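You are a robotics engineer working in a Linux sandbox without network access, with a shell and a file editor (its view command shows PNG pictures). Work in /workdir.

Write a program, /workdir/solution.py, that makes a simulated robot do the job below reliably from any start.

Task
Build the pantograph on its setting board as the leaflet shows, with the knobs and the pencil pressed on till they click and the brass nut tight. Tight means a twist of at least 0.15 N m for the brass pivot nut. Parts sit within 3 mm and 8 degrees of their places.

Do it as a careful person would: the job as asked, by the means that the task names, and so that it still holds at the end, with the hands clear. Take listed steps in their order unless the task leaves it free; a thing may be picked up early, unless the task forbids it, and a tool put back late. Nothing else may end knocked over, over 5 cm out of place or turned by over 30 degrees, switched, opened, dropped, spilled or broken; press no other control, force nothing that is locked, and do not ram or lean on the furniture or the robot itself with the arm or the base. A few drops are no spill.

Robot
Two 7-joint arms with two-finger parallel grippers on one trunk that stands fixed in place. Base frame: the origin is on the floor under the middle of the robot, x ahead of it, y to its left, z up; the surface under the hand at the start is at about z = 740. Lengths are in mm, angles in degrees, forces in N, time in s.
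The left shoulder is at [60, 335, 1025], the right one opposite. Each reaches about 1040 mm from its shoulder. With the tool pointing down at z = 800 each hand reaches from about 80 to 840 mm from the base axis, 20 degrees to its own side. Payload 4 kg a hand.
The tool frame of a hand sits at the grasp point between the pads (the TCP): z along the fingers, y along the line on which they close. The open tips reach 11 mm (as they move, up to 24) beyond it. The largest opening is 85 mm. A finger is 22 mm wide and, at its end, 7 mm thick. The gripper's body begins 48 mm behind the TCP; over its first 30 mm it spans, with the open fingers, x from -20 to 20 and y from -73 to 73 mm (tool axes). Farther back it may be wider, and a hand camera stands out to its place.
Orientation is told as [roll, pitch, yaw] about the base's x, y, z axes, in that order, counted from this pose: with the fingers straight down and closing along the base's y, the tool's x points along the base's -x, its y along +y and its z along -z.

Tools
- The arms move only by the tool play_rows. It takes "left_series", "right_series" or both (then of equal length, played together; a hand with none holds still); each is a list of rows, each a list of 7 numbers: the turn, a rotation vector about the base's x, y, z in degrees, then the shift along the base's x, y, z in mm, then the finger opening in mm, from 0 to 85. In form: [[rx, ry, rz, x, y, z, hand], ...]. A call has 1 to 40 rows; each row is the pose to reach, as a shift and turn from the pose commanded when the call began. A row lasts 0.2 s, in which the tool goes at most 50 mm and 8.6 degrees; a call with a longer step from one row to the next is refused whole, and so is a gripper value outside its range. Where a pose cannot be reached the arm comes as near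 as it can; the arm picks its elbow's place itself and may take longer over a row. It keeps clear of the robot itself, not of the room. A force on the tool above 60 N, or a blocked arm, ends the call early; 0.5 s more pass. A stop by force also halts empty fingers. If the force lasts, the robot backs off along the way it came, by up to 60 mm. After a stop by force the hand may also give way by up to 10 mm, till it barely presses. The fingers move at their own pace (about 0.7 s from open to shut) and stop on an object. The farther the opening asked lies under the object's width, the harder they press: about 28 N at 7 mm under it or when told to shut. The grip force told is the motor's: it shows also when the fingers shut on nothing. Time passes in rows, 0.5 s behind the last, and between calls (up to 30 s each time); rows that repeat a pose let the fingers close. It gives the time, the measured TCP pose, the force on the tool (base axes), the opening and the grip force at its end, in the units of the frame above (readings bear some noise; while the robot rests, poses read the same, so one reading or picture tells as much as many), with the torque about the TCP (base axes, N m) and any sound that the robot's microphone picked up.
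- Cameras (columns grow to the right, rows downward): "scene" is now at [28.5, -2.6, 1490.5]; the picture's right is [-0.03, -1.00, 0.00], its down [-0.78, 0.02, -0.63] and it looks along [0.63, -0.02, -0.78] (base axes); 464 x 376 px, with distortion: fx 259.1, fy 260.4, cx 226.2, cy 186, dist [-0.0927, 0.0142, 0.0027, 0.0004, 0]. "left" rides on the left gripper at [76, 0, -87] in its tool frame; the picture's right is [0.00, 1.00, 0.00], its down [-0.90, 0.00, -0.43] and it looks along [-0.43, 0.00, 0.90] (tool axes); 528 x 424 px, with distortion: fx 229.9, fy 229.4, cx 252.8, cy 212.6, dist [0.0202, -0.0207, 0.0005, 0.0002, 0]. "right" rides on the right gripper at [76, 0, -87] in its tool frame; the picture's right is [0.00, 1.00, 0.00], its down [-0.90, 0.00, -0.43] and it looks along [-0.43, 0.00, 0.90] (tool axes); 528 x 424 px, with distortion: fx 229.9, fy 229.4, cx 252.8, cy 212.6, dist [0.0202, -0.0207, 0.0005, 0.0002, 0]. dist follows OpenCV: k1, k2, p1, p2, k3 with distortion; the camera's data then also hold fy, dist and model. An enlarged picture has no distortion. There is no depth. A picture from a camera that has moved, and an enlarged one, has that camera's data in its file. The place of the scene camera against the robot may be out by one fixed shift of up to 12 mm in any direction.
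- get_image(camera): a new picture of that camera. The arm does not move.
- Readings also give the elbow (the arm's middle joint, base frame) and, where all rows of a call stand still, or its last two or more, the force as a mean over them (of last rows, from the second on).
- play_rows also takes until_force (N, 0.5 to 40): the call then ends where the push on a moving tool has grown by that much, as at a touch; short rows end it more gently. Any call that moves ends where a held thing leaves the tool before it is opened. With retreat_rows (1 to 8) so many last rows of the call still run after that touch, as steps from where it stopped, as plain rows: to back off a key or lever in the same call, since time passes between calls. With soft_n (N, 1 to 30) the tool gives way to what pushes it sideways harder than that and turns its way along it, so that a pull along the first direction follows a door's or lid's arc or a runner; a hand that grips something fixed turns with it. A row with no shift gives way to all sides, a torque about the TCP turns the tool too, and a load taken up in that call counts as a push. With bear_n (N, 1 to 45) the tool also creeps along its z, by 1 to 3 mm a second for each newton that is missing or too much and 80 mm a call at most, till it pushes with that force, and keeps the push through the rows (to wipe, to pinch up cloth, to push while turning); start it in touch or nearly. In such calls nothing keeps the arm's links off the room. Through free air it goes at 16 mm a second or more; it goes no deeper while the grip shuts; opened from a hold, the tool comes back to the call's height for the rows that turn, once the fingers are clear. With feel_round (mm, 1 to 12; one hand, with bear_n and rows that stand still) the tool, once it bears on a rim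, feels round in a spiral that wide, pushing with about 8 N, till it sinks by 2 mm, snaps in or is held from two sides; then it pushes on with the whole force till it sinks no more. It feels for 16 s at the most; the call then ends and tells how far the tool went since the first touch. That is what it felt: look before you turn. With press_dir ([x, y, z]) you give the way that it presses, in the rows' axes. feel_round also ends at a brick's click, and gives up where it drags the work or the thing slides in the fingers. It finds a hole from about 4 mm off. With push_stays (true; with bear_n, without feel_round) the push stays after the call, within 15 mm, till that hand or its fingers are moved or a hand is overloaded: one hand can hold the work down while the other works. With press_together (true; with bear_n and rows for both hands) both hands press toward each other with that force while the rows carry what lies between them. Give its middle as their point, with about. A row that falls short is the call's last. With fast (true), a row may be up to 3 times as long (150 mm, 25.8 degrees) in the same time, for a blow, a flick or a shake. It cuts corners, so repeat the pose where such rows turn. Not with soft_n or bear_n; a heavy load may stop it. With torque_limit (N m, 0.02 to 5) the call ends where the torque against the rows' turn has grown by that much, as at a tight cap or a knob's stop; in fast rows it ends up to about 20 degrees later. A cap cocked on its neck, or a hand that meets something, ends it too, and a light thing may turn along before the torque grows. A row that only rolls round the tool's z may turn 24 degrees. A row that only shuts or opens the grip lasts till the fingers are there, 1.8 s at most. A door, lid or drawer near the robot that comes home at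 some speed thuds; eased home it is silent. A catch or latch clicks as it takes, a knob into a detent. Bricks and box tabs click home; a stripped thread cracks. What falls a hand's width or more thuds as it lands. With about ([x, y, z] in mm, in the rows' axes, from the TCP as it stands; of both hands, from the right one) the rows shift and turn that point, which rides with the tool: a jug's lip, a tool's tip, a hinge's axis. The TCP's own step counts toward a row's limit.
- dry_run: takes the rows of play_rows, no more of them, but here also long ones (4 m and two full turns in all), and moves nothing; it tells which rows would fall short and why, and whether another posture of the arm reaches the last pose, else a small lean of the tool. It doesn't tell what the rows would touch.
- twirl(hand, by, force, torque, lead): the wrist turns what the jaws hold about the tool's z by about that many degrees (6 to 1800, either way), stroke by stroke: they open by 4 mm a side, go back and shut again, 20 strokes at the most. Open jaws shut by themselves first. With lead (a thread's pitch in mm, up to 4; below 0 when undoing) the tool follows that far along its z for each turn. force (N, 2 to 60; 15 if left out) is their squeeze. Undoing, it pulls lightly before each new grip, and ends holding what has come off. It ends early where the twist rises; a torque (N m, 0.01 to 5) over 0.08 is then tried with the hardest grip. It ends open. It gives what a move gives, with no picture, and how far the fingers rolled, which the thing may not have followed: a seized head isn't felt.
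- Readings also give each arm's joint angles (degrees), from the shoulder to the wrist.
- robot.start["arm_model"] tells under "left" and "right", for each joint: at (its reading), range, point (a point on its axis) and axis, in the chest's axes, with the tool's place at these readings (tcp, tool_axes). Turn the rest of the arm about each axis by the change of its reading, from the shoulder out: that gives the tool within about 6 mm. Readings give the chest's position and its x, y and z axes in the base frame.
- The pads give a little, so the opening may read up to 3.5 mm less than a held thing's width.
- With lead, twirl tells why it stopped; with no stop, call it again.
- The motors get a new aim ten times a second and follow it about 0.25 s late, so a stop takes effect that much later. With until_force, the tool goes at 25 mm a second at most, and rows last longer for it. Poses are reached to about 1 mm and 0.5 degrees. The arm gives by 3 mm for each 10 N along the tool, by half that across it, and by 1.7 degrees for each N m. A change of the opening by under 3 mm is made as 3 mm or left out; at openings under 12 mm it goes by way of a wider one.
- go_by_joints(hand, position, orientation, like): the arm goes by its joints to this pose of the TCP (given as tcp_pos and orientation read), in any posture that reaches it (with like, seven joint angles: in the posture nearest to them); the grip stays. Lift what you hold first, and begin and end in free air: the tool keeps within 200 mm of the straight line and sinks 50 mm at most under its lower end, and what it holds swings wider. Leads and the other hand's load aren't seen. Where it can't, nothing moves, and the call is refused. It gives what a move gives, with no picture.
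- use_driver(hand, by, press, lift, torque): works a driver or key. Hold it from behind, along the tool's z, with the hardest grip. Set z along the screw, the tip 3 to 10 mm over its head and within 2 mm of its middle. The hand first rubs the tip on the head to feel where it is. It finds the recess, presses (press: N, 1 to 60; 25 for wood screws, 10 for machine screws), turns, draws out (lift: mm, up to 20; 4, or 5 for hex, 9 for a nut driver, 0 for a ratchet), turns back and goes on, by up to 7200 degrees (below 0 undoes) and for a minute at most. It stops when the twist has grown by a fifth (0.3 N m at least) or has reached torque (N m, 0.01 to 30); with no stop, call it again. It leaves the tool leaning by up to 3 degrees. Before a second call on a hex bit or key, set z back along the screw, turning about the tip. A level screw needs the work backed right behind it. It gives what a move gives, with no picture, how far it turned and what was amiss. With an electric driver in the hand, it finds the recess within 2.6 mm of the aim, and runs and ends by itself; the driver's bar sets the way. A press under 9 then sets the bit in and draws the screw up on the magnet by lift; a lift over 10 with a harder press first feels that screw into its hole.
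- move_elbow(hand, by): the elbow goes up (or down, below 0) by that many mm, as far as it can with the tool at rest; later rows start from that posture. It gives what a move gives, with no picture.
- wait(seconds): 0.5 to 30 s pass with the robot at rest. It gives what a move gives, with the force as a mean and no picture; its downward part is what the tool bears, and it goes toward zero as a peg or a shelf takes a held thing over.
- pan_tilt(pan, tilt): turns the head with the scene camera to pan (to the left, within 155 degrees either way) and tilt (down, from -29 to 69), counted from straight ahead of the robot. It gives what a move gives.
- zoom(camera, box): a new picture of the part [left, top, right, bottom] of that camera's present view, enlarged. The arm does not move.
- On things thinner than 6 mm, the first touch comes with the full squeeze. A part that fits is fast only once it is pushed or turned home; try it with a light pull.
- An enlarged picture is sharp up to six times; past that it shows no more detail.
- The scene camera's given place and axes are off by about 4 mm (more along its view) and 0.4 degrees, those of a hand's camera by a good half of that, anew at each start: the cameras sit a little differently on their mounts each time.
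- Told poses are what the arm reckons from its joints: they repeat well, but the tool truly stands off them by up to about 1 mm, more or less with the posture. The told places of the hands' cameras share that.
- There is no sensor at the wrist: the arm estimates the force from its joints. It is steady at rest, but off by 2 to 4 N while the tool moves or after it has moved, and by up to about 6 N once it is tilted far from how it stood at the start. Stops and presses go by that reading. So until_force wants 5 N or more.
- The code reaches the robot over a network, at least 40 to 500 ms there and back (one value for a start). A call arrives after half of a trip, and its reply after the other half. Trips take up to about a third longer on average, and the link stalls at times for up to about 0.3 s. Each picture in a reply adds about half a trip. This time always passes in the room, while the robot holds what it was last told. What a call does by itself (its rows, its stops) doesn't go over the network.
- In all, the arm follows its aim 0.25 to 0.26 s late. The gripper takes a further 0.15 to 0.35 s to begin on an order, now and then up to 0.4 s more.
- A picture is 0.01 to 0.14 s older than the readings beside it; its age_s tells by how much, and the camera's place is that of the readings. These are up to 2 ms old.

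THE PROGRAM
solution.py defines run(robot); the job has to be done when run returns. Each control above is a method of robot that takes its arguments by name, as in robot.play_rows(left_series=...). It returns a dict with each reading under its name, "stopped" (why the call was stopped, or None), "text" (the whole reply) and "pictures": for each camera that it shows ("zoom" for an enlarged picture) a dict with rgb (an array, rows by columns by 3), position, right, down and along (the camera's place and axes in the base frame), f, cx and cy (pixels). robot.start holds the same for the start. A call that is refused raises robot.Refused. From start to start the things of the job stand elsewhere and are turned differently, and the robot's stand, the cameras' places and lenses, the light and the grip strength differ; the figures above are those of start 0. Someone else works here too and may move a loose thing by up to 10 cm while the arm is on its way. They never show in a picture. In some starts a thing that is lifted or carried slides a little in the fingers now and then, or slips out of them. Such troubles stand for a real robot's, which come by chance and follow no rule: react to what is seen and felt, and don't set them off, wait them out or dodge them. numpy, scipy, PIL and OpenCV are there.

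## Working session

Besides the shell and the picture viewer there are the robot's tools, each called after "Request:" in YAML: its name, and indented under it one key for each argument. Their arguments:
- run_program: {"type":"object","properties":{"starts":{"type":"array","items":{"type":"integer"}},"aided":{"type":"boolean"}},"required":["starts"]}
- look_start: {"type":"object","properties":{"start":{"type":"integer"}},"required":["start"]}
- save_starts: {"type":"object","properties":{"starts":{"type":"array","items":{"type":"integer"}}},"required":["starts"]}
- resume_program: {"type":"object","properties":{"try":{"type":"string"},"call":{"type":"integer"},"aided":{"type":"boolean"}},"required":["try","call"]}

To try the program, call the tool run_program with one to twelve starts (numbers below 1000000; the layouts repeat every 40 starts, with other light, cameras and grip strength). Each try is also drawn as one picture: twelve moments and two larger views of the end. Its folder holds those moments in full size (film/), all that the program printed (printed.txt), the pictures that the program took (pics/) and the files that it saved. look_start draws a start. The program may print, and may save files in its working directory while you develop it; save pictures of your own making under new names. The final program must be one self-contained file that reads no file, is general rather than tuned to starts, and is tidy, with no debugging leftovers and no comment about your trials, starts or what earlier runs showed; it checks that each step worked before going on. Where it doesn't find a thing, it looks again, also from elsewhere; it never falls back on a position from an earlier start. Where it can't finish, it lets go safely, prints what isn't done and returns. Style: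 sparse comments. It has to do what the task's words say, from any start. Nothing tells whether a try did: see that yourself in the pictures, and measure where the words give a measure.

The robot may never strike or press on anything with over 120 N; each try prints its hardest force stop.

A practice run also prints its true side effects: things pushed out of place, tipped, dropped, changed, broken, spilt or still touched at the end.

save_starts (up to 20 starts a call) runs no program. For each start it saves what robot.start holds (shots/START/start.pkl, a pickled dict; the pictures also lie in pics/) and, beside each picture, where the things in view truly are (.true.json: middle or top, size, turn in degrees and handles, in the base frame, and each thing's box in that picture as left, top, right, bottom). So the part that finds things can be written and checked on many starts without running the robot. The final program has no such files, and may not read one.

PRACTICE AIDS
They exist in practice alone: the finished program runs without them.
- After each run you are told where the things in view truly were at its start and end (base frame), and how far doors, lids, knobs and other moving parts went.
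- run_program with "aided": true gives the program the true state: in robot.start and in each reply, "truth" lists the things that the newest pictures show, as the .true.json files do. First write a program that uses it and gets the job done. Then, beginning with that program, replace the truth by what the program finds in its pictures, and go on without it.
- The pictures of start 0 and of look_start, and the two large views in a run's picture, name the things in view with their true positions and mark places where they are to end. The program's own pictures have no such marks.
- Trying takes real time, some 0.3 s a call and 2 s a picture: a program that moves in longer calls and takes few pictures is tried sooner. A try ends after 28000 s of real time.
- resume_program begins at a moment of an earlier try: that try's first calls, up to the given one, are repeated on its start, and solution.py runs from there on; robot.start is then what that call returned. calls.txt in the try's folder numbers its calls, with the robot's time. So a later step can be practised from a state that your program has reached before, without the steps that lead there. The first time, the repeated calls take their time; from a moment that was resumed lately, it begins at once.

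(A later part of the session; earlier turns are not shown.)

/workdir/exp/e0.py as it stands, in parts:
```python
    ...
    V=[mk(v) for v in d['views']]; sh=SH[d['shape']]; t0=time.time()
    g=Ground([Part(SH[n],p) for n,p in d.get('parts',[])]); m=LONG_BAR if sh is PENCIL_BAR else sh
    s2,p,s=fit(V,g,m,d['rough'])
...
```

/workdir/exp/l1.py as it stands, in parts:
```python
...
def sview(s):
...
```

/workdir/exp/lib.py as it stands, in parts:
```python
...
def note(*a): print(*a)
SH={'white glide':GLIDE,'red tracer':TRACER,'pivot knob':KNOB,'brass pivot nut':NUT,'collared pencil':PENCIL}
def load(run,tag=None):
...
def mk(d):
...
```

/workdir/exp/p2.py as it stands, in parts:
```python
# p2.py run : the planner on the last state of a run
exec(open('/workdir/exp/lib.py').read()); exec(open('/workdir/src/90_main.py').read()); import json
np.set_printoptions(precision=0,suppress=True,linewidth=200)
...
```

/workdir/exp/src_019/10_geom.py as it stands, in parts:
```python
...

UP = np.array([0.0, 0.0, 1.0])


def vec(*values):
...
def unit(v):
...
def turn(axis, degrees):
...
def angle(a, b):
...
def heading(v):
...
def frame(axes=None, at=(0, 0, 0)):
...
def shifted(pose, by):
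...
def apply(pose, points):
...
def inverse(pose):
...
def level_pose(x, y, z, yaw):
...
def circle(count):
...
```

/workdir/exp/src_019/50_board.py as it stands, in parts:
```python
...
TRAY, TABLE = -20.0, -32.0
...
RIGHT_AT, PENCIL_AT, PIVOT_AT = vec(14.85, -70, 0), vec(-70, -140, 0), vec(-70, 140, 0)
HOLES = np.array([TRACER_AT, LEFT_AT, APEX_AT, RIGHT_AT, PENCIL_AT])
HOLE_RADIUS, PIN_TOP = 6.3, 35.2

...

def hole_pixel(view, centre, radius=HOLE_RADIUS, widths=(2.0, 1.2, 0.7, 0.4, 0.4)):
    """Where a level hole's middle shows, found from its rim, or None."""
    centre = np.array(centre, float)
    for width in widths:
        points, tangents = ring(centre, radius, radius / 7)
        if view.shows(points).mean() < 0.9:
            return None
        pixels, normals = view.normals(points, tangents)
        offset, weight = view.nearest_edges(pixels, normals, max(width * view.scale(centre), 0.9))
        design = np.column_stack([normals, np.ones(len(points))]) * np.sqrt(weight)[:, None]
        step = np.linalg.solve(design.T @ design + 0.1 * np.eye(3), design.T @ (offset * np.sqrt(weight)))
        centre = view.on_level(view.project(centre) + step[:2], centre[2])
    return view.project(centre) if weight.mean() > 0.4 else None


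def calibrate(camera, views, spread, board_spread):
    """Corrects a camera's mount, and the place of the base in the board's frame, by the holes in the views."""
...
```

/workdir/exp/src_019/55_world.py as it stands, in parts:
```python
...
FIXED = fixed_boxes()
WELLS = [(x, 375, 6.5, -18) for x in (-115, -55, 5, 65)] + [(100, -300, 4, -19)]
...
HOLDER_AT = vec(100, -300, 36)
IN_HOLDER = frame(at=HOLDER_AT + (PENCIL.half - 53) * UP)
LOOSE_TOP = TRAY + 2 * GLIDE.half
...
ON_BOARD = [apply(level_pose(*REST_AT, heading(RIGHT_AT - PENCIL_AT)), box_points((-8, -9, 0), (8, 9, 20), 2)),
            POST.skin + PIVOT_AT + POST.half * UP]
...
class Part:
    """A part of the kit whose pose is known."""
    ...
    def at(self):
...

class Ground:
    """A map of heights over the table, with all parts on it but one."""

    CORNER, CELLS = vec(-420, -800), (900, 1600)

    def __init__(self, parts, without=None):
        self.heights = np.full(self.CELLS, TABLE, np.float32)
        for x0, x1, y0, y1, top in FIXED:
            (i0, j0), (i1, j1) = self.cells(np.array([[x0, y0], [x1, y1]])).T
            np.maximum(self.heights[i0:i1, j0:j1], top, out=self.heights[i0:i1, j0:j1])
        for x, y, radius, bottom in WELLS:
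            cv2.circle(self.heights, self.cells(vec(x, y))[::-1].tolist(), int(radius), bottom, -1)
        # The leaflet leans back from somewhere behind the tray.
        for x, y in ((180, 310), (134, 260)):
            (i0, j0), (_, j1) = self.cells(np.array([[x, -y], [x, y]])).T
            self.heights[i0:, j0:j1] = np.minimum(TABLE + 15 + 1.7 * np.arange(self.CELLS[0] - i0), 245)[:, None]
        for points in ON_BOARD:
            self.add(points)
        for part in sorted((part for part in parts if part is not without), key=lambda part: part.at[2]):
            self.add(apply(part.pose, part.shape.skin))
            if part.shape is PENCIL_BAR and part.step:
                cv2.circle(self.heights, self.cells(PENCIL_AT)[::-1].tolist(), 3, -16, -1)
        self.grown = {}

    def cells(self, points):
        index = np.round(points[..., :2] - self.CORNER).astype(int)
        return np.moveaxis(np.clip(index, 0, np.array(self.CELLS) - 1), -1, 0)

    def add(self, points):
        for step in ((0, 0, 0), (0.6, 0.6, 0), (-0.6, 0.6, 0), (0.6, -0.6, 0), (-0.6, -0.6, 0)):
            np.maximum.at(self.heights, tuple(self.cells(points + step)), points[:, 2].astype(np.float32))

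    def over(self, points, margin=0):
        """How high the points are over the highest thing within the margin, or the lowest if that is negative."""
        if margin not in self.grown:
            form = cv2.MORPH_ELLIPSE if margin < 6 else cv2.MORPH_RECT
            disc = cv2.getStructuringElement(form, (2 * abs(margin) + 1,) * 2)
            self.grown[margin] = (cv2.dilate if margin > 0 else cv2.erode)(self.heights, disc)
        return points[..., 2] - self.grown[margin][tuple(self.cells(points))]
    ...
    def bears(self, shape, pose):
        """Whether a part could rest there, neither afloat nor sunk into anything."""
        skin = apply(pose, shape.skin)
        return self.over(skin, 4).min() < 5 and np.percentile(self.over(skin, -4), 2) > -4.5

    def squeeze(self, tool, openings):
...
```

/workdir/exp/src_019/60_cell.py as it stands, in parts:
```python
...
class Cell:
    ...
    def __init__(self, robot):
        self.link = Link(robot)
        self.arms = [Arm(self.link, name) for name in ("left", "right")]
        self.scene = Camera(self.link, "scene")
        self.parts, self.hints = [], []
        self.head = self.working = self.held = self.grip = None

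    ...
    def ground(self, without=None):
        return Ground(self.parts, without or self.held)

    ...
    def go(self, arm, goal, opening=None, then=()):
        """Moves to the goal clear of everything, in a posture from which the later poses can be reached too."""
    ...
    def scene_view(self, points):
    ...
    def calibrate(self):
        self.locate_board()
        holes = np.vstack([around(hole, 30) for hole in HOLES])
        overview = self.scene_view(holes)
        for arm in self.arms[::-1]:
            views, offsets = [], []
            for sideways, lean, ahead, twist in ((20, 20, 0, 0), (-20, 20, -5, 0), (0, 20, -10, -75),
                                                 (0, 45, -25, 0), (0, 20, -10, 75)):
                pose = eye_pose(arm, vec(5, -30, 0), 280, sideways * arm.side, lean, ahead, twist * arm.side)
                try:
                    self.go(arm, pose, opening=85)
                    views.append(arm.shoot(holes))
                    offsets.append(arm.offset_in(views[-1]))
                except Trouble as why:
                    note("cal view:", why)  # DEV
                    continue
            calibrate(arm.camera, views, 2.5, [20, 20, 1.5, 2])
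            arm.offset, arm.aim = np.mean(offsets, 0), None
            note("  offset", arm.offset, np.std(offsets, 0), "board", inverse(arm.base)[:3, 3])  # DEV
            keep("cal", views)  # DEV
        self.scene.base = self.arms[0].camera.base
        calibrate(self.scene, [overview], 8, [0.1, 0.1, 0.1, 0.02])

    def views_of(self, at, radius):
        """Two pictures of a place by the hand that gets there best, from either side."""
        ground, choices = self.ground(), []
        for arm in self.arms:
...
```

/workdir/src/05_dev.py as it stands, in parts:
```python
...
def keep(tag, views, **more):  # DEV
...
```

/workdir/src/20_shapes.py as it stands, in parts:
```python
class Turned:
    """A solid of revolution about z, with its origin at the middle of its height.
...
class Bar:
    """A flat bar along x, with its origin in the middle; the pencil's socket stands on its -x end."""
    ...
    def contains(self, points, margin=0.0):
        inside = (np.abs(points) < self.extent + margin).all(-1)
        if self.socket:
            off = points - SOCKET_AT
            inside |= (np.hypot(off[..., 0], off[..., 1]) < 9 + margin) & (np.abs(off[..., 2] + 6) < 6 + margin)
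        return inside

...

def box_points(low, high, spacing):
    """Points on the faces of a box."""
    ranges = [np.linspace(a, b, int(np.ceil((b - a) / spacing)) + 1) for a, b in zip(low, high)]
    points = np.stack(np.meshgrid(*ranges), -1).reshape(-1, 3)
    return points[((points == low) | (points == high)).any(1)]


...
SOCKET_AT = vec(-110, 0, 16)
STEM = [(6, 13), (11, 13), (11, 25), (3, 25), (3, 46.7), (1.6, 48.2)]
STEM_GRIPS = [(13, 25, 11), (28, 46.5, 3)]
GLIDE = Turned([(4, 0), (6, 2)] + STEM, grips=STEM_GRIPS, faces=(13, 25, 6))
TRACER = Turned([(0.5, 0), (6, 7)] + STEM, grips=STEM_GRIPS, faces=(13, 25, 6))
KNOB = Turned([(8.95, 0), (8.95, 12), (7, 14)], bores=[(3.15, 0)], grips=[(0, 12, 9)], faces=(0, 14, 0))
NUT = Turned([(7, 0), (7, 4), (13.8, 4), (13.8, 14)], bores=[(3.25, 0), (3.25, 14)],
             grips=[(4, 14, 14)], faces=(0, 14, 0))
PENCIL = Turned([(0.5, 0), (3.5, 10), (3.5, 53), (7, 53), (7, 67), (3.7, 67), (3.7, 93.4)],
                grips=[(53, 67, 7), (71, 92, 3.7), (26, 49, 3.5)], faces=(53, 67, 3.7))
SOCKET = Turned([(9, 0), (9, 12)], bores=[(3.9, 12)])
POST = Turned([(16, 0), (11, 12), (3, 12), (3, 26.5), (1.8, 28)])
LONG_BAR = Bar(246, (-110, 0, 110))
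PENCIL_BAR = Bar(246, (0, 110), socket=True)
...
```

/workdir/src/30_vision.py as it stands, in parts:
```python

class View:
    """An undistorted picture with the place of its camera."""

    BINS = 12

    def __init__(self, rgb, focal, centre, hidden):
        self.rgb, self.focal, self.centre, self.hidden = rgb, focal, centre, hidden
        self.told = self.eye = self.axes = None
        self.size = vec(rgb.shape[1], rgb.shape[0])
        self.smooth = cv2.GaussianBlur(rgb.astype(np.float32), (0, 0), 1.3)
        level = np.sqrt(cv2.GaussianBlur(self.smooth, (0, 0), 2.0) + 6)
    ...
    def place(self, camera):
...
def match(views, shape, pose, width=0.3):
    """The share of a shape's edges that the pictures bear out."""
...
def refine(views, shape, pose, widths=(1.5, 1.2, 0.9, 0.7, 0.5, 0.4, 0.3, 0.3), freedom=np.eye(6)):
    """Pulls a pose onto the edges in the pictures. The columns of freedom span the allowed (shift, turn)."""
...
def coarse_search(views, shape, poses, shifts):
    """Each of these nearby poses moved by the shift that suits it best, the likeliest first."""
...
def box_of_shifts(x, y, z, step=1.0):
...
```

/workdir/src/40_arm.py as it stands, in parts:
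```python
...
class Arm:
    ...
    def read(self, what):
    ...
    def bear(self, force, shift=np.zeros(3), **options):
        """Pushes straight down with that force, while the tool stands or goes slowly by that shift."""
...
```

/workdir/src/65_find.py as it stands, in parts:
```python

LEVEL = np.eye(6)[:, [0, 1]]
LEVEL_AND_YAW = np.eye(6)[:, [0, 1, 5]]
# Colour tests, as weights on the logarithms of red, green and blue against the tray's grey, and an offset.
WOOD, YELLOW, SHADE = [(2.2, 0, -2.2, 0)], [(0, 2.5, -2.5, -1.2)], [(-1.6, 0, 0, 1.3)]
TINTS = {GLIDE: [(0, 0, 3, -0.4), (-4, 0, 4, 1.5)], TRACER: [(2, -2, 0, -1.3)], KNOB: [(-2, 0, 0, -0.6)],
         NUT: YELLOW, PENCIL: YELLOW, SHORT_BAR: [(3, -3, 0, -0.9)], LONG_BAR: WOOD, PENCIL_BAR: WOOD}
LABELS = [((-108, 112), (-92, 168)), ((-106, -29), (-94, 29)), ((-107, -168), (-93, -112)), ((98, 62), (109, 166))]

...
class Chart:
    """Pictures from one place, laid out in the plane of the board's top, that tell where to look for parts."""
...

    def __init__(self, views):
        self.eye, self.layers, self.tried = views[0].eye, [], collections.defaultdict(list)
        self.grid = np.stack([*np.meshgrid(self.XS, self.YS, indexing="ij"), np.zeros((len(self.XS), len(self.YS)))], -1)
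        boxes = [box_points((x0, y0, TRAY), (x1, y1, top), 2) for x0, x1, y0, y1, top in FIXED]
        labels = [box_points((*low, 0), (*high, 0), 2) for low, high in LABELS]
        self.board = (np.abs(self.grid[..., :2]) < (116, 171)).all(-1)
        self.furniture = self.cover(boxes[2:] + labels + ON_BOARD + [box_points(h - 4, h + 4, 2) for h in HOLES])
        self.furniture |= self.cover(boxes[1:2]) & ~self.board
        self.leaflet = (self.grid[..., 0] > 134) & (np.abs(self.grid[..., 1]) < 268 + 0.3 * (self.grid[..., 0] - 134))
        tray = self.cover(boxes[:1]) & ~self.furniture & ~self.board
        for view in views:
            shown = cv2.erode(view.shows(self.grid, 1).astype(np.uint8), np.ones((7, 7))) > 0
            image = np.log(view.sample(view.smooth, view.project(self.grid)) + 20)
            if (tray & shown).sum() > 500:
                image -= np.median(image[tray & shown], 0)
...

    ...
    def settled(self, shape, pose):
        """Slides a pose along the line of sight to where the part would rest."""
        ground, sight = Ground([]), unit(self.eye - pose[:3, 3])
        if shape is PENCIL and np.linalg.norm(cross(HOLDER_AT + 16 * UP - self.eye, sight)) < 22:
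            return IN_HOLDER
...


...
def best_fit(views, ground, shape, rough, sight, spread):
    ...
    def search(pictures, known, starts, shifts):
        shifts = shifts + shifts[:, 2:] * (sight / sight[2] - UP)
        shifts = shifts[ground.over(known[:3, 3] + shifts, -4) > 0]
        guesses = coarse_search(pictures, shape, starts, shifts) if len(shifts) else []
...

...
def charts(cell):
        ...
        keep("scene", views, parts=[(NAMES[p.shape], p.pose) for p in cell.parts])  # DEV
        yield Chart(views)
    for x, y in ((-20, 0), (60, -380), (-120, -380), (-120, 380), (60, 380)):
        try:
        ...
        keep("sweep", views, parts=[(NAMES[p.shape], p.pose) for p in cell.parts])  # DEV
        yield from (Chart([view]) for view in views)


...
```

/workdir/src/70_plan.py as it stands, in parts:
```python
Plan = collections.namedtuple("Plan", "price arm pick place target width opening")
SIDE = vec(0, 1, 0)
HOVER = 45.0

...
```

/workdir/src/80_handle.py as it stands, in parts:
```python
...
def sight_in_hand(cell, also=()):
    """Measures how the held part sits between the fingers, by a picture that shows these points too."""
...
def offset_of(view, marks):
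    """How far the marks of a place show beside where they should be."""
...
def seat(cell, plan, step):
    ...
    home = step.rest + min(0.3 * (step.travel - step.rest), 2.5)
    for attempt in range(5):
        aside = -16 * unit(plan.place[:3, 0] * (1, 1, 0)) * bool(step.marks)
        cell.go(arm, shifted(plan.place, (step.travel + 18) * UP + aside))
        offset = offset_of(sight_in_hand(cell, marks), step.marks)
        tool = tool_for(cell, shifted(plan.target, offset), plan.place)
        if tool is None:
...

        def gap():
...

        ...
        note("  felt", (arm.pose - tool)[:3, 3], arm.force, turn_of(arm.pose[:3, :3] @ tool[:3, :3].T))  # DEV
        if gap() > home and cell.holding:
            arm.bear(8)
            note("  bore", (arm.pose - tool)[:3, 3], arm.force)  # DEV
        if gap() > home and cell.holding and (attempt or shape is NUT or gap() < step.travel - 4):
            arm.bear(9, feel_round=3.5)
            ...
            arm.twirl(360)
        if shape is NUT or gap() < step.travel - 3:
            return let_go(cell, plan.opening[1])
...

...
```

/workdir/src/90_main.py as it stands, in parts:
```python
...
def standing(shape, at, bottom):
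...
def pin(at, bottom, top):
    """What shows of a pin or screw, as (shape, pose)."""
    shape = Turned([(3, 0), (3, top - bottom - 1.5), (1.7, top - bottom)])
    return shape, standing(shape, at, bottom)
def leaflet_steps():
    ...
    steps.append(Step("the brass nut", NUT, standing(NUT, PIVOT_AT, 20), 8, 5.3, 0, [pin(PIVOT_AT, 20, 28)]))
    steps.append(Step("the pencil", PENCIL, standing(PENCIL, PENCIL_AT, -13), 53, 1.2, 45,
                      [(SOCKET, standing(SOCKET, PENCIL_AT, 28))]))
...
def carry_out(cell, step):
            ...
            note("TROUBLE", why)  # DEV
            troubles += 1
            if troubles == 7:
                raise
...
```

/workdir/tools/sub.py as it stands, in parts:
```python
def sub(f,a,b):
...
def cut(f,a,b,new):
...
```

View /workdir/view/a.png

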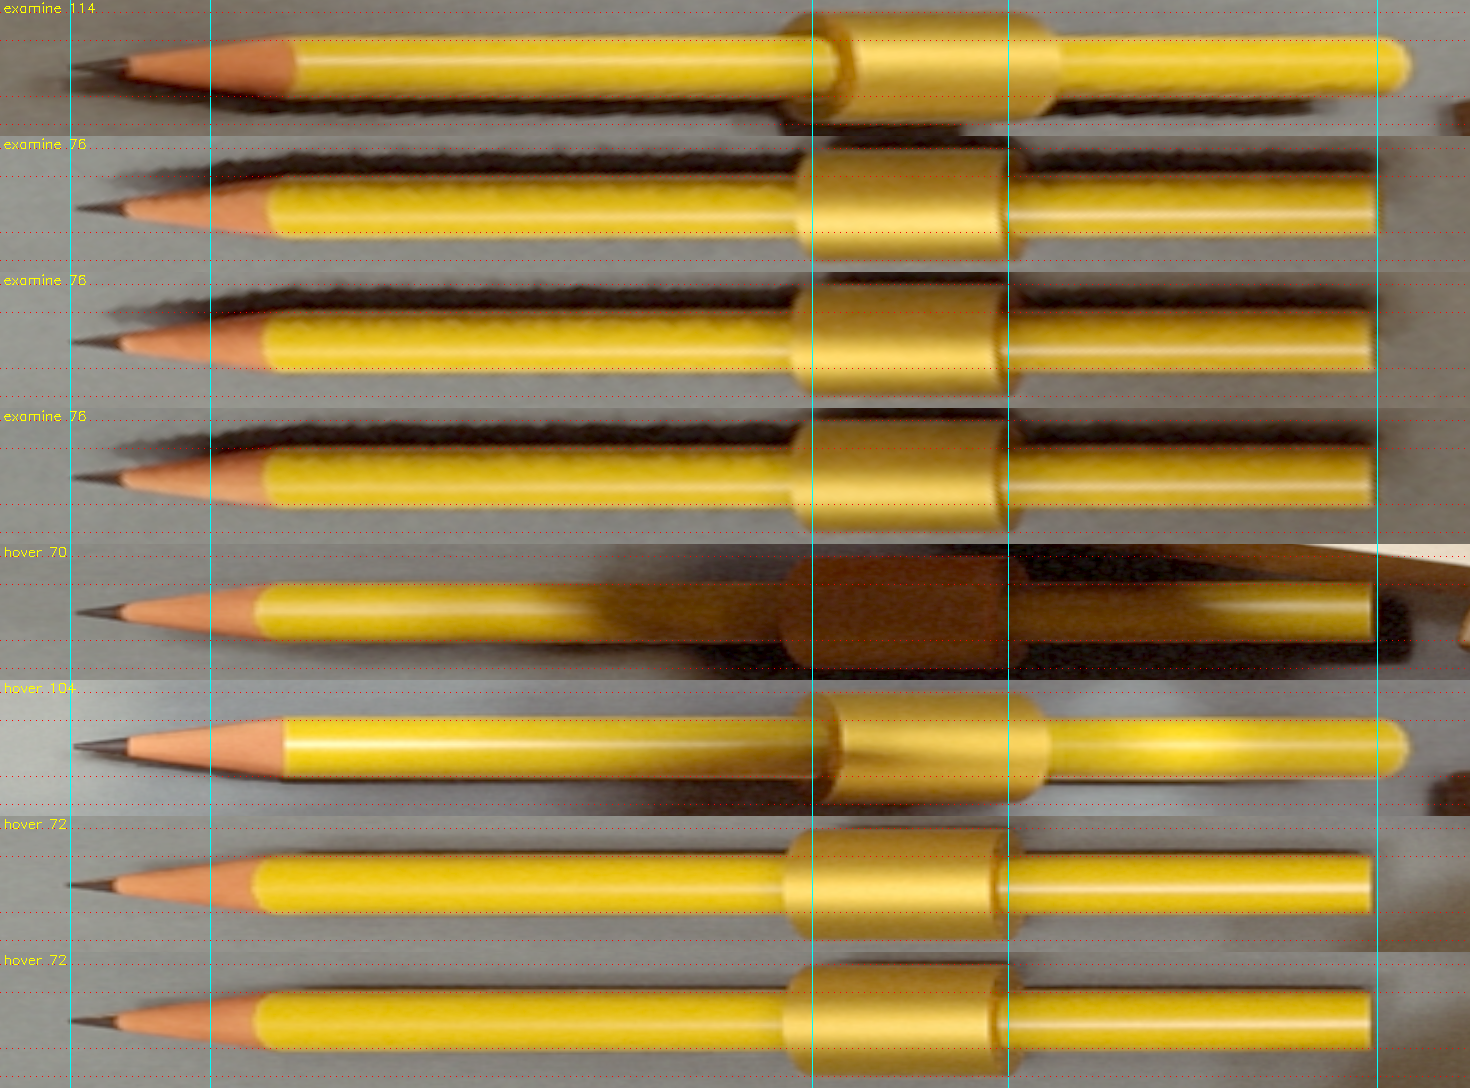

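```bash
cd /workdir; cat > exp/m1.py <<'EOF'
exec(open('/workdir/exp/lib.py').read())
np.set_printoptions(precision=2,suppress=True,linewidth=200)
name=sys.argv[1]; R=[]
for run in sys.argv[2].split(','):
    R+=[d for d in load(run,'examine') if d['shape']==name and d['score']>0.55 and 70<angle(d['pose'][:3,2],UP)<110][:3]
mkS={'pencil':(lambda x:Turned([(0.1,0),(x[0],x[1]),(x[2],x[3]),(x[2],x[4]),(x[5],x[4]),(x[5],x[6]),(x[2],x[6]),(x[2],x[7])]),[1.05,4,3.75,15,53.5,7,67.5,93.5]),
 'white glide':(lambda x:Turned([(x[0],0),(x[1],x[2]),(x[1],x[3]),(x[4],x[3]),(x[4],x[5]),(x[6],x[5]),(x[6],x[7]),(x[8],x[9])]),[4,6,2,13,11,25,3,46.7,1.6,48.2]),
 'red tracer':(lambda x:Turned([(x[0],0),(x[1],x[2]),(x[1],x[3]),(x[4],x[3]),(x[4],x[5]),(x[6],x[5]),(x[6],x[7]),(x[8],x[9])]),[.5,6,7,13,11,25,3,46.7,1.6,48.2]),
 'knob':(lambda x:Turned([(x[0],0),(x[0],x[1]),(x[2],x[3])],bores=[(x[4],0)]),[8.95,12,7,14,3.15])}
f,x=mkS[name]; x=np.array(x,float); VV=[[mk(v) for v in d['views']] for d in R]; P=[[d['pose']]*2 for d in R]
def ev(x,refit=False):
    s=f(x); t=[]
    for V,ps in zip(VV,P):
        if refit:
            p=refine(V,s,ps[0],(.9,.6,.4,.3)); ps[:]=[refine([v],s,p,(.4,.3,.2),LEVEL) for v in V]
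        t+=[match([v],s,p@frame(at=(s.half-h0)*UP*(not refit)),0.25) for v,p in zip(V,ps)]
    return np.mean(t)
h0=f(x).half; print(len(R),ev(x,True))
for it in range(3):
    h0=f(x).half
    for i in range(len(x)):
        c=[(ev(x+np.eye(len(x))[i]*e),e) for e in (-.6,-.3,-.12,0,.12,.3,.6) if (x+np.eye(len(x))[i]*e)[i]>0.05]; x[i]+=max(c)[1]
    print(x,ev(x,True))
EOF
(python3 exp/m1.py pencil 020_start22,019_start16,018_start11 > /tmp/a.txt & python3 exp/m1.py "white glide" 020_start4,020_start19,020_start22 >/tmp/b.txt; wait); (python3 exp/m1.py "red tracer" 020_start19,020_start22,020_start0,020_start5 > /tmp/c.txt & python3 exp/m1.py knob 020_start19,020_start22,020_start18 >/tmp/d.txt; wait); cat /tmp/[abcd].txt
```

```text
8 0.6293822627042369
[ 0.93  4.    3.63 15.3  53.38  6.88 67.5  93.38] 0.6683546381702634
[ 0.93  3.4   3.63 15.42 53.38  6.88 67.5  93.38] 0.6702156141015438
[ 0.93  3.52  3.63 15.54 53.38  6.88 67.5  93.38] 0.6704329727102141
8 0.5751328234906576
[ 4.    6.12  1.88 12.88 11.   25.12  3.   47.    1.   48.8 ] 0.6124925012877567
[ 3.88  6.12  1.88 12.88 11.   25.12  3.   47.12  1.   48.8 ] 0.6131554056234964
[ 3.88  6.12  1.88 12.88 11.   25.12  3.   47.12  1.   48.8 ] 0.6131921516049768
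6 0.5876858842120953
[ 0.8   6.    6.4  13.   10.88 25.    2.88 47.    1.   48.8 ] 0.6468768659134102
[ 0.8   6.    6.1  13.   10.88 25.    2.88 47.12  1.   48.92] 0.6641176974550308
[ 0.8   6.    6.1  13.   10.88 25.    2.88 47.12  0.88 49.04] 0.6648849725213418
5 0.6736479744065073
[ 8.95 12.    6.88 14.    3.03] 0.6788072740820457
[ 8.95 12.    6.88 14.    3.03] 0.6788201205600113
[ 8.95 12.    6.88 14.    3.03] 0.678842981256852
```

```bash
cd /workdir; sed -i 's/and 70<angle(d\[.pose.\]\[:3,2\],UP)<110\]\[:3\]/and abs(angle(d["pose"][:3,2],UP)-float(sys.argv[3]))<20][:3]/' exp/m1.py; (python3 exp/m1.py "white glide" 020_start20,020_start3,020_start18 0 > /tmp/a.txt & python3 exp/m1.py "red tracer" 020_start20,020_start3,020_start18,020_start1,020_start2,020_start4 0 >/tmp/b.txt; wait); cat /tmp/[ab].txt
```

```text
7 0.7049823823954791
[ 4.6   6.3   2.12 12.88 11.   25.    2.88 46.82  1.6  48.5 ] 0.7330145499141812
[ 4.9   6.3   2.12 12.76 11.   25.    2.88 46.94  1.6  48.5 ] 0.7334855298482651
[ 5.02  6.3   2.12 12.76 11.   25.    2.88 46.82  1.6  48.5 ] 0.733918064092492
6 0.7517638408788346
[ 1.1   6.6   7.6  13.   11.   24.88  2.88 46.7   1.6  48.5 ] 0.7655331713473591
[ 1.7   7.2   8.2  12.88 11.   24.88  2.88 46.7   1.6  48.5 ] 0.7661365071110643
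[ 2.3   7.8   8.8  12.88 11.   24.88  2.88 46.7   1.6  48.5 ] 0.7664083480629929
```

```bash
cd /workdir; cp -r src exp/src_020; cat > /tmp/ed.py <<'EOF'
exec(open('/workdir/tools/sub.py').read())
sub('20_shapes.py','(3, 46.7), (1.6, 48.2)]','(3, 47), (1.5, 48.5)]')
sub('20_shapes.py','TRACER = Turned([(0.5, 0), (6, 7)]','TRACER = Turned([(0.8, 0), (6, 6)]')
sub('20_shapes.py','''PENCIL = Turned([(0.5, 0), (3.5, 10), (3.5, 53), (7, 53), (7, 67), (3.7, 67), (3.7, 93.4)],
                grips=[(53, 67, 7), (71, 92, 3.7), (26, 49, 3.5)], faces=(53, 67, 3.7))''',
'''PENCIL = Turned([(0.1, 0), (0.95, 3.7), (3.7, 15.3), (3.7, 53.4), (6.95, 53.4), (6.95, 67.4), (3.7, 67.4), (3.7, 93.4)],
                grips=[(53.4, 67.4, 7), (71, 92, 3.7), (26, 49, 3.7)], faces=(53.4, 67.4, 3.7))''')
sub('20_shapes.py','''            inside |= (np.hypot(off[..., 0], off[..., 1]) < 9 + margin) & (np.abs(off[..., 2] + 6) < 6 + margin)
''','''            radius = np.hypot(off[..., 0], off[..., 1])
            inside = (inside | (radius < 9 + margin) & (np.abs(off[..., 2] + 6) < 6 + margin)) & (radius > 3.8)
''')
sub('20_shapes.py','''def box_points(''','''class Sheet:
    """A rectangle that leans back along x, with its origin at the middle of its foot."""

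    def __init__(self, width, height, lean):
        self.width, self.rise = width, 1 / np.tan(np.radians(lean))
        across, up = width * SIDE, height * turn(SIDE, lean)[:, 2]
        t = np.linspace(0.02, 0.98, 40)[:, None]
        self.points = np.vstack([t * across, t * across + up, t * up, t * up + across]) - across / 2
        self.tangents = np.repeat(unit(np.array([across, across, up, up])), len(t), 0)

    def contains(self, points, margin=0.0):
        return np.zeros(points.shape[:-1], bool)

    def outline(self, eye):
        return self.points, self.tangents


def box_points(''')
sub('20_shapes.py','''LONG_BAR = Bar(246''','''LEAFLET = Sheet(424, 302, 30)
LONG_BAR = Bar(246''')
sub('10_geom.py','UP = np.array([0.0, 0.0, 1.0])\n','UP = np.array([0.0, 0.0, 1.0])\nSIDE = np.array([0.0, 1.0, 0.0])\n')
sub('70_plan.py','SIDE = vec(0, 1, 0)\n','')
sub('65_find.py','''LEVEL = np.eye(6)[:, [0, 1]]
LEVEL_AND_YAW = np.eye(6)[:, [0, 1, 5]]
''','')
sub('30_vision.py','''

class View:''','''

LEVEL = np.eye(6)[:, [0, 1]]
LEVEL_AND_YAW = np.eye(6)[:, [0, 1, 5]]


class View:''')
sub('50_board.py','HOLE_RADIUS, PIN_TOP = 6.3, 35.2','HOLE_RADIUS, PIN_TOP = 6.3, 35.5')
sub('50_board.py','''def hole_pixel(''','''def find_leaflet(view):
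    """The pose of the leaflet behind the tray, or None."""
    starts = [level_pose(x, y, TABLE, yaw) for x in (165, 195, 225) for y in range(-90, 91, 30) for yaw in range(-14, 15)]
    poses = [refine([view], LEAFLET, pose, (4, 3, 2, 1.5, 1.5), LEVEL_AND_YAW)
             for pose in coarse_search([view], LEAFLET, starts, box_of_shifts(16, 16, 0, 2))[:12]]
    score, pose = max(((match([view], LEAFLET, pose, 2), pose) for pose in poses), key=lambda option: option[0])
    note("leaflet", pose[:2, 3], heading(pose[:3, 0]), score)  # DEV
    return pose if score > 0.55 else None


def hole_pixel(''')
sub('55_world.py','(PENCIL.half - 53) * UP','(PENCIL.half - 53.4) * UP')
cut('55_world.py','class Ground:','    def cells(','''class Ground:
    """A map of heights over the table, bare at first. A leaflet that was not found may be anywhere behind the tray."""

    CORNER, CELLS = vec(-420, -800), (900, 1600)

    def __init__(self, leaflet=None):
        self.heights = np.full(self.CELLS, TABLE, np.float32)
        for x0, x1, y0, y1, top in FIXED:
            (i0, j0), (i1, j1) = self.cells(np.array([[x0, y0], [x1, y1]])).T
            np.maximum(self.heights[i0:i1, j0:j1], top, out=self.heights[i0:i1, j0:j1])
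        for x, y, radius, bottom in WELLS:
            cv2.circle(self.heights, self.cells(vec(x, y))[::-1].tolist(), int(radius), bottom, -1)
        for points in ON_BOARD:
            self.add(points)
        foot, span = (level_pose(135, 0, TABLE, 0), 620) if leaflet is None else (leaflet, LEAFLET.width + 10)
        x, y = np.moveaxis((np.dstack(np.indices(self.CELLS)) + self.CORNER - foot[:2, 3]) @ foot[:2, :2], -1, 0)
        slope = np.minimum(TABLE + LEAFLET.rise * (x + 4), 245) - 999 * (np.abs(y) > span / 2)
        self.heights = np.maximum(self.heights, slope).astype(np.float32)
        self.bare, self.parts, self.grown = self, [], {}

    def under(self, parts):
        """The same ground with these parts on it."""
        ground = copy.copy(self)
        ground.heights, ground.parts, ground.grown = self.heights.copy(), parts, {}
        for part in sorted(parts, key=lambda part: part.at[2]):
            ground.add(apply(part.pose, part.shape.skin))
            if part.shape is PENCIL_BAR and part.step:
                cv2.circle(ground.heights, self.cells(PENCIL_AT)[::-1].tolist(), 3, -16, -1)
        return ground

''')
sub('55_world.py','''        skin = apply(pose, shape.skin)
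        return self.over(skin, 4).min() < 5 and np.percentile(self.over(skin, -4), 2) > -4.5
''','''        skin, core = apply(pose, shape.skin), apply(pose, shape.skin[::9] / 2)
        if self.over(skin, 4).min() > 5 or np.percentile(self.bare.over(skin, -4), 2) < -4.5:
            return False
        inside = [part.shape.contains(apply(inverse(part.pose), core)) for part in self.parts]
        return np.any(inside + [self.bare.over(core) < -1], 0).mean() < 0.3
''')
sub('60_cell.py','''        self.parts, self.hints = [], []
''','''        self.parts, self.hints, self.bare = [], [], Ground()
''')
sub('60_cell.py','''        return Ground(self.parts, without or self.held)''','''        return self.bare.under([part for part in self.parts if part is not (without or self.held)])''')
sub('60_cell.py','''        overview = self.scene_view(holes)
''','''        overview = self.scene_view(holes)
        behind = self.scene_view(np.array([(x, y, z) for x, z in ((140, TABLE), (400, 250)) for y in (-330, 330)]))
''')
sub('60_cell.py','''        calibrate(self.scene, [overview], 8, [0.1, 0.1, 0.1, 0.02])
''','''        calibrate(self.scene, [overview], 8, [0.1, 0.1, 0.1, 0.02])
        self.scene.place(behind)
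        keep("leaflet", [behind])  # DEV
        self.bare = Ground(find_leaflet(behind))
''')
sub('65_find.py','''    def __init__(self, views):
        self.eye, self.layers, self.tried = views[0].eye, [], collections.defaultdict(list)
''','''    def __init__(self, views, ground):
        self.eye, self.ground, self.layers, self.tried = views[0].eye, ground, [], collections.defaultdict(list)
''')
sub('65_find.py','''        self.leaflet = (self.grid[..., 0] > 134) & (np.abs(self.grid[..., 1]) < 268 + 0.3 * (self.grid[..., 0] - 134))
''','''        sights = np.array([self.grid + (self.eye - self.grid) * z / self.eye[2] for z in (TABLE + 4, 40, 110)])
        self.leaflet = ((ground.over(sights, 3) < 0) & (sights[..., 0] > 136)).any(0)
''')
sub('65_find.py','ground, sight = Ground([]), unit(','ground, sight = self.ground, unit(')
sub('65_find.py','shifts[ground.over(known[:3, 3] + shifts, -4) > 0]','shifts[ground.bare.over(known[:3, 3] + shifts, -4) > 0]')
sub('65_find.py','yield Chart(views)','yield Chart(views, cell.bare)')
sub('65_find.py','(Chart([view]) for view in views)','(Chart([view], cell.bare) for view in views)')
sub('90_main.py','(1.7, top - bottom)])','(1.6, top - bottom)])')
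sub('90_main.py','standing(PENCIL, PENCIL_AT, -13), 53, 1.2, 45','standing(PENCIL, PENCIL_AT, -13.4), 53.4, 1.2, 45')
sub('90_main.py','''            troubles += 1
''','''            cell.hints.insert(0, (step.shape, step.pose))
            troubles += 1
''')
sub('80_handle.py','''    for attempt in range(5):
        aside = -16 * unit(plan.place[:3, 0] * (1, 1, 0)) * bool(step.marks)
        cell.go(arm, shifted(plan.place, (step.travel + 18) * UP + aside))
        offset = offset_of(sight_in_hand(cell, marks), step.marks)
''','''    engaged = step.travel - max(3, step.travel / 4)
    # Feeling round would swing the pencil in the fingers, so its tip probes along the line of sight instead.
    for attempt, probe in enumerate((0, 3, -3, 5.5, -5.5)):
        ahead = unit(plan.place[:3, 0] * (1, 1, 0))
        cell.go(arm, shifted(plan.place, (step.travel + 18) * UP - 16 * ahead * bool(step.marks)))
        offset = offset_of(sight_in_hand(cell, marks), step.marks) + probe * ahead * (shape is PENCIL)
''')
sub('80_handle.py','''        if gap() > home and cell.holding:
            arm.bear(8)
''','''        last = np.inf
        while home < gap() < last - 1 and cell.holding:
            last = gap()
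            arm.bear(8)
''')
sub('80_handle.py','(attempt or shape is NUT or gap() < step.travel - 4):','(gap() < engaged - 1 or shape is NUT or attempt and shape is not PENCIL):')
sub('80_handle.py','if shape is NUT or gap() < step.travel - 3:','if shape is NUT or gap() < engaged:')
EOF
python3 /tmp/ed.py
cat >> exp/lib.py <<'EOF'
BARE=Ground()
def gr(d): return BARE.under([Part(SH[n],p) for n,p in d.get('parts',[])])
EOF
sed -i "s/g=Ground(\[Part(SH\[n\],p) for n,p in d.get('parts',\[\])\])/g=gr(d)/" exp/e0.py
cat > exp/l2.py <<'EOF'
exec(open('/workdir/exp/l1.py').read().split("if __name__")[0])
for s in range(24):
    v=sview(s); t0=time.time(); print(s,end=' '); find_leaflet(v)
EOF
python3 exp/l2.py | sed -E 's/([0-9]\.[0-9][0-9])[0-9]+/\1/g' | paste - - -
```

```text
0 leaflet [176.2   4.3] -2.67 0.61	1 leaflet [185.6  25. ] 3.41 0.84	2 leaflet [167.5  48.4] 0.60 0.47
3 leaflet [180.8   7.1] -3.39 0.45	4 leaflet [207.9   6.3] -9.34 0.53	5 leaflet [175.9  99.1] -6.75 0.60
6 leaflet [199.1 -17.9] -7.14 0.38	7 leaflet [194.   48.8] -5.92 0.61	8 leaflet [191.6   5.9] -1.22 0.79
9 leaflet [213.2 -60.8] 8.06 0.54	10 leaflet [192.5 -15.6] 6.16 0.50	11 leaflet [170.8  22.6] -4.25 0.64
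12 leaflet [171.3  32.9] 6.57 0.70	13 leaflet [195.8  49.3] -9.35 0.67	14 leaflet [168.  -39.3] -0.82 0.77
15 leaflet [194.2 -35.6] 9.39 0.75	16 leaflet [192.2  55.9] 7.68 0.53	17 leaflet [184.7 -86.3] -2.65 0.50
18 leaflet [175.1   7.6] -1.70 0.46	19 leaflet [181.4 -12.5] 8.63 0.59	20 leaflet [170.5 -66.8] -4.68 0.80
21 leaflet [171.8  42.1] 2.93 0.69	22 leaflet [169.9 -22.3] 2.64 0.85	23 leaflet [187.  -56.4] -2.25 0.80
```

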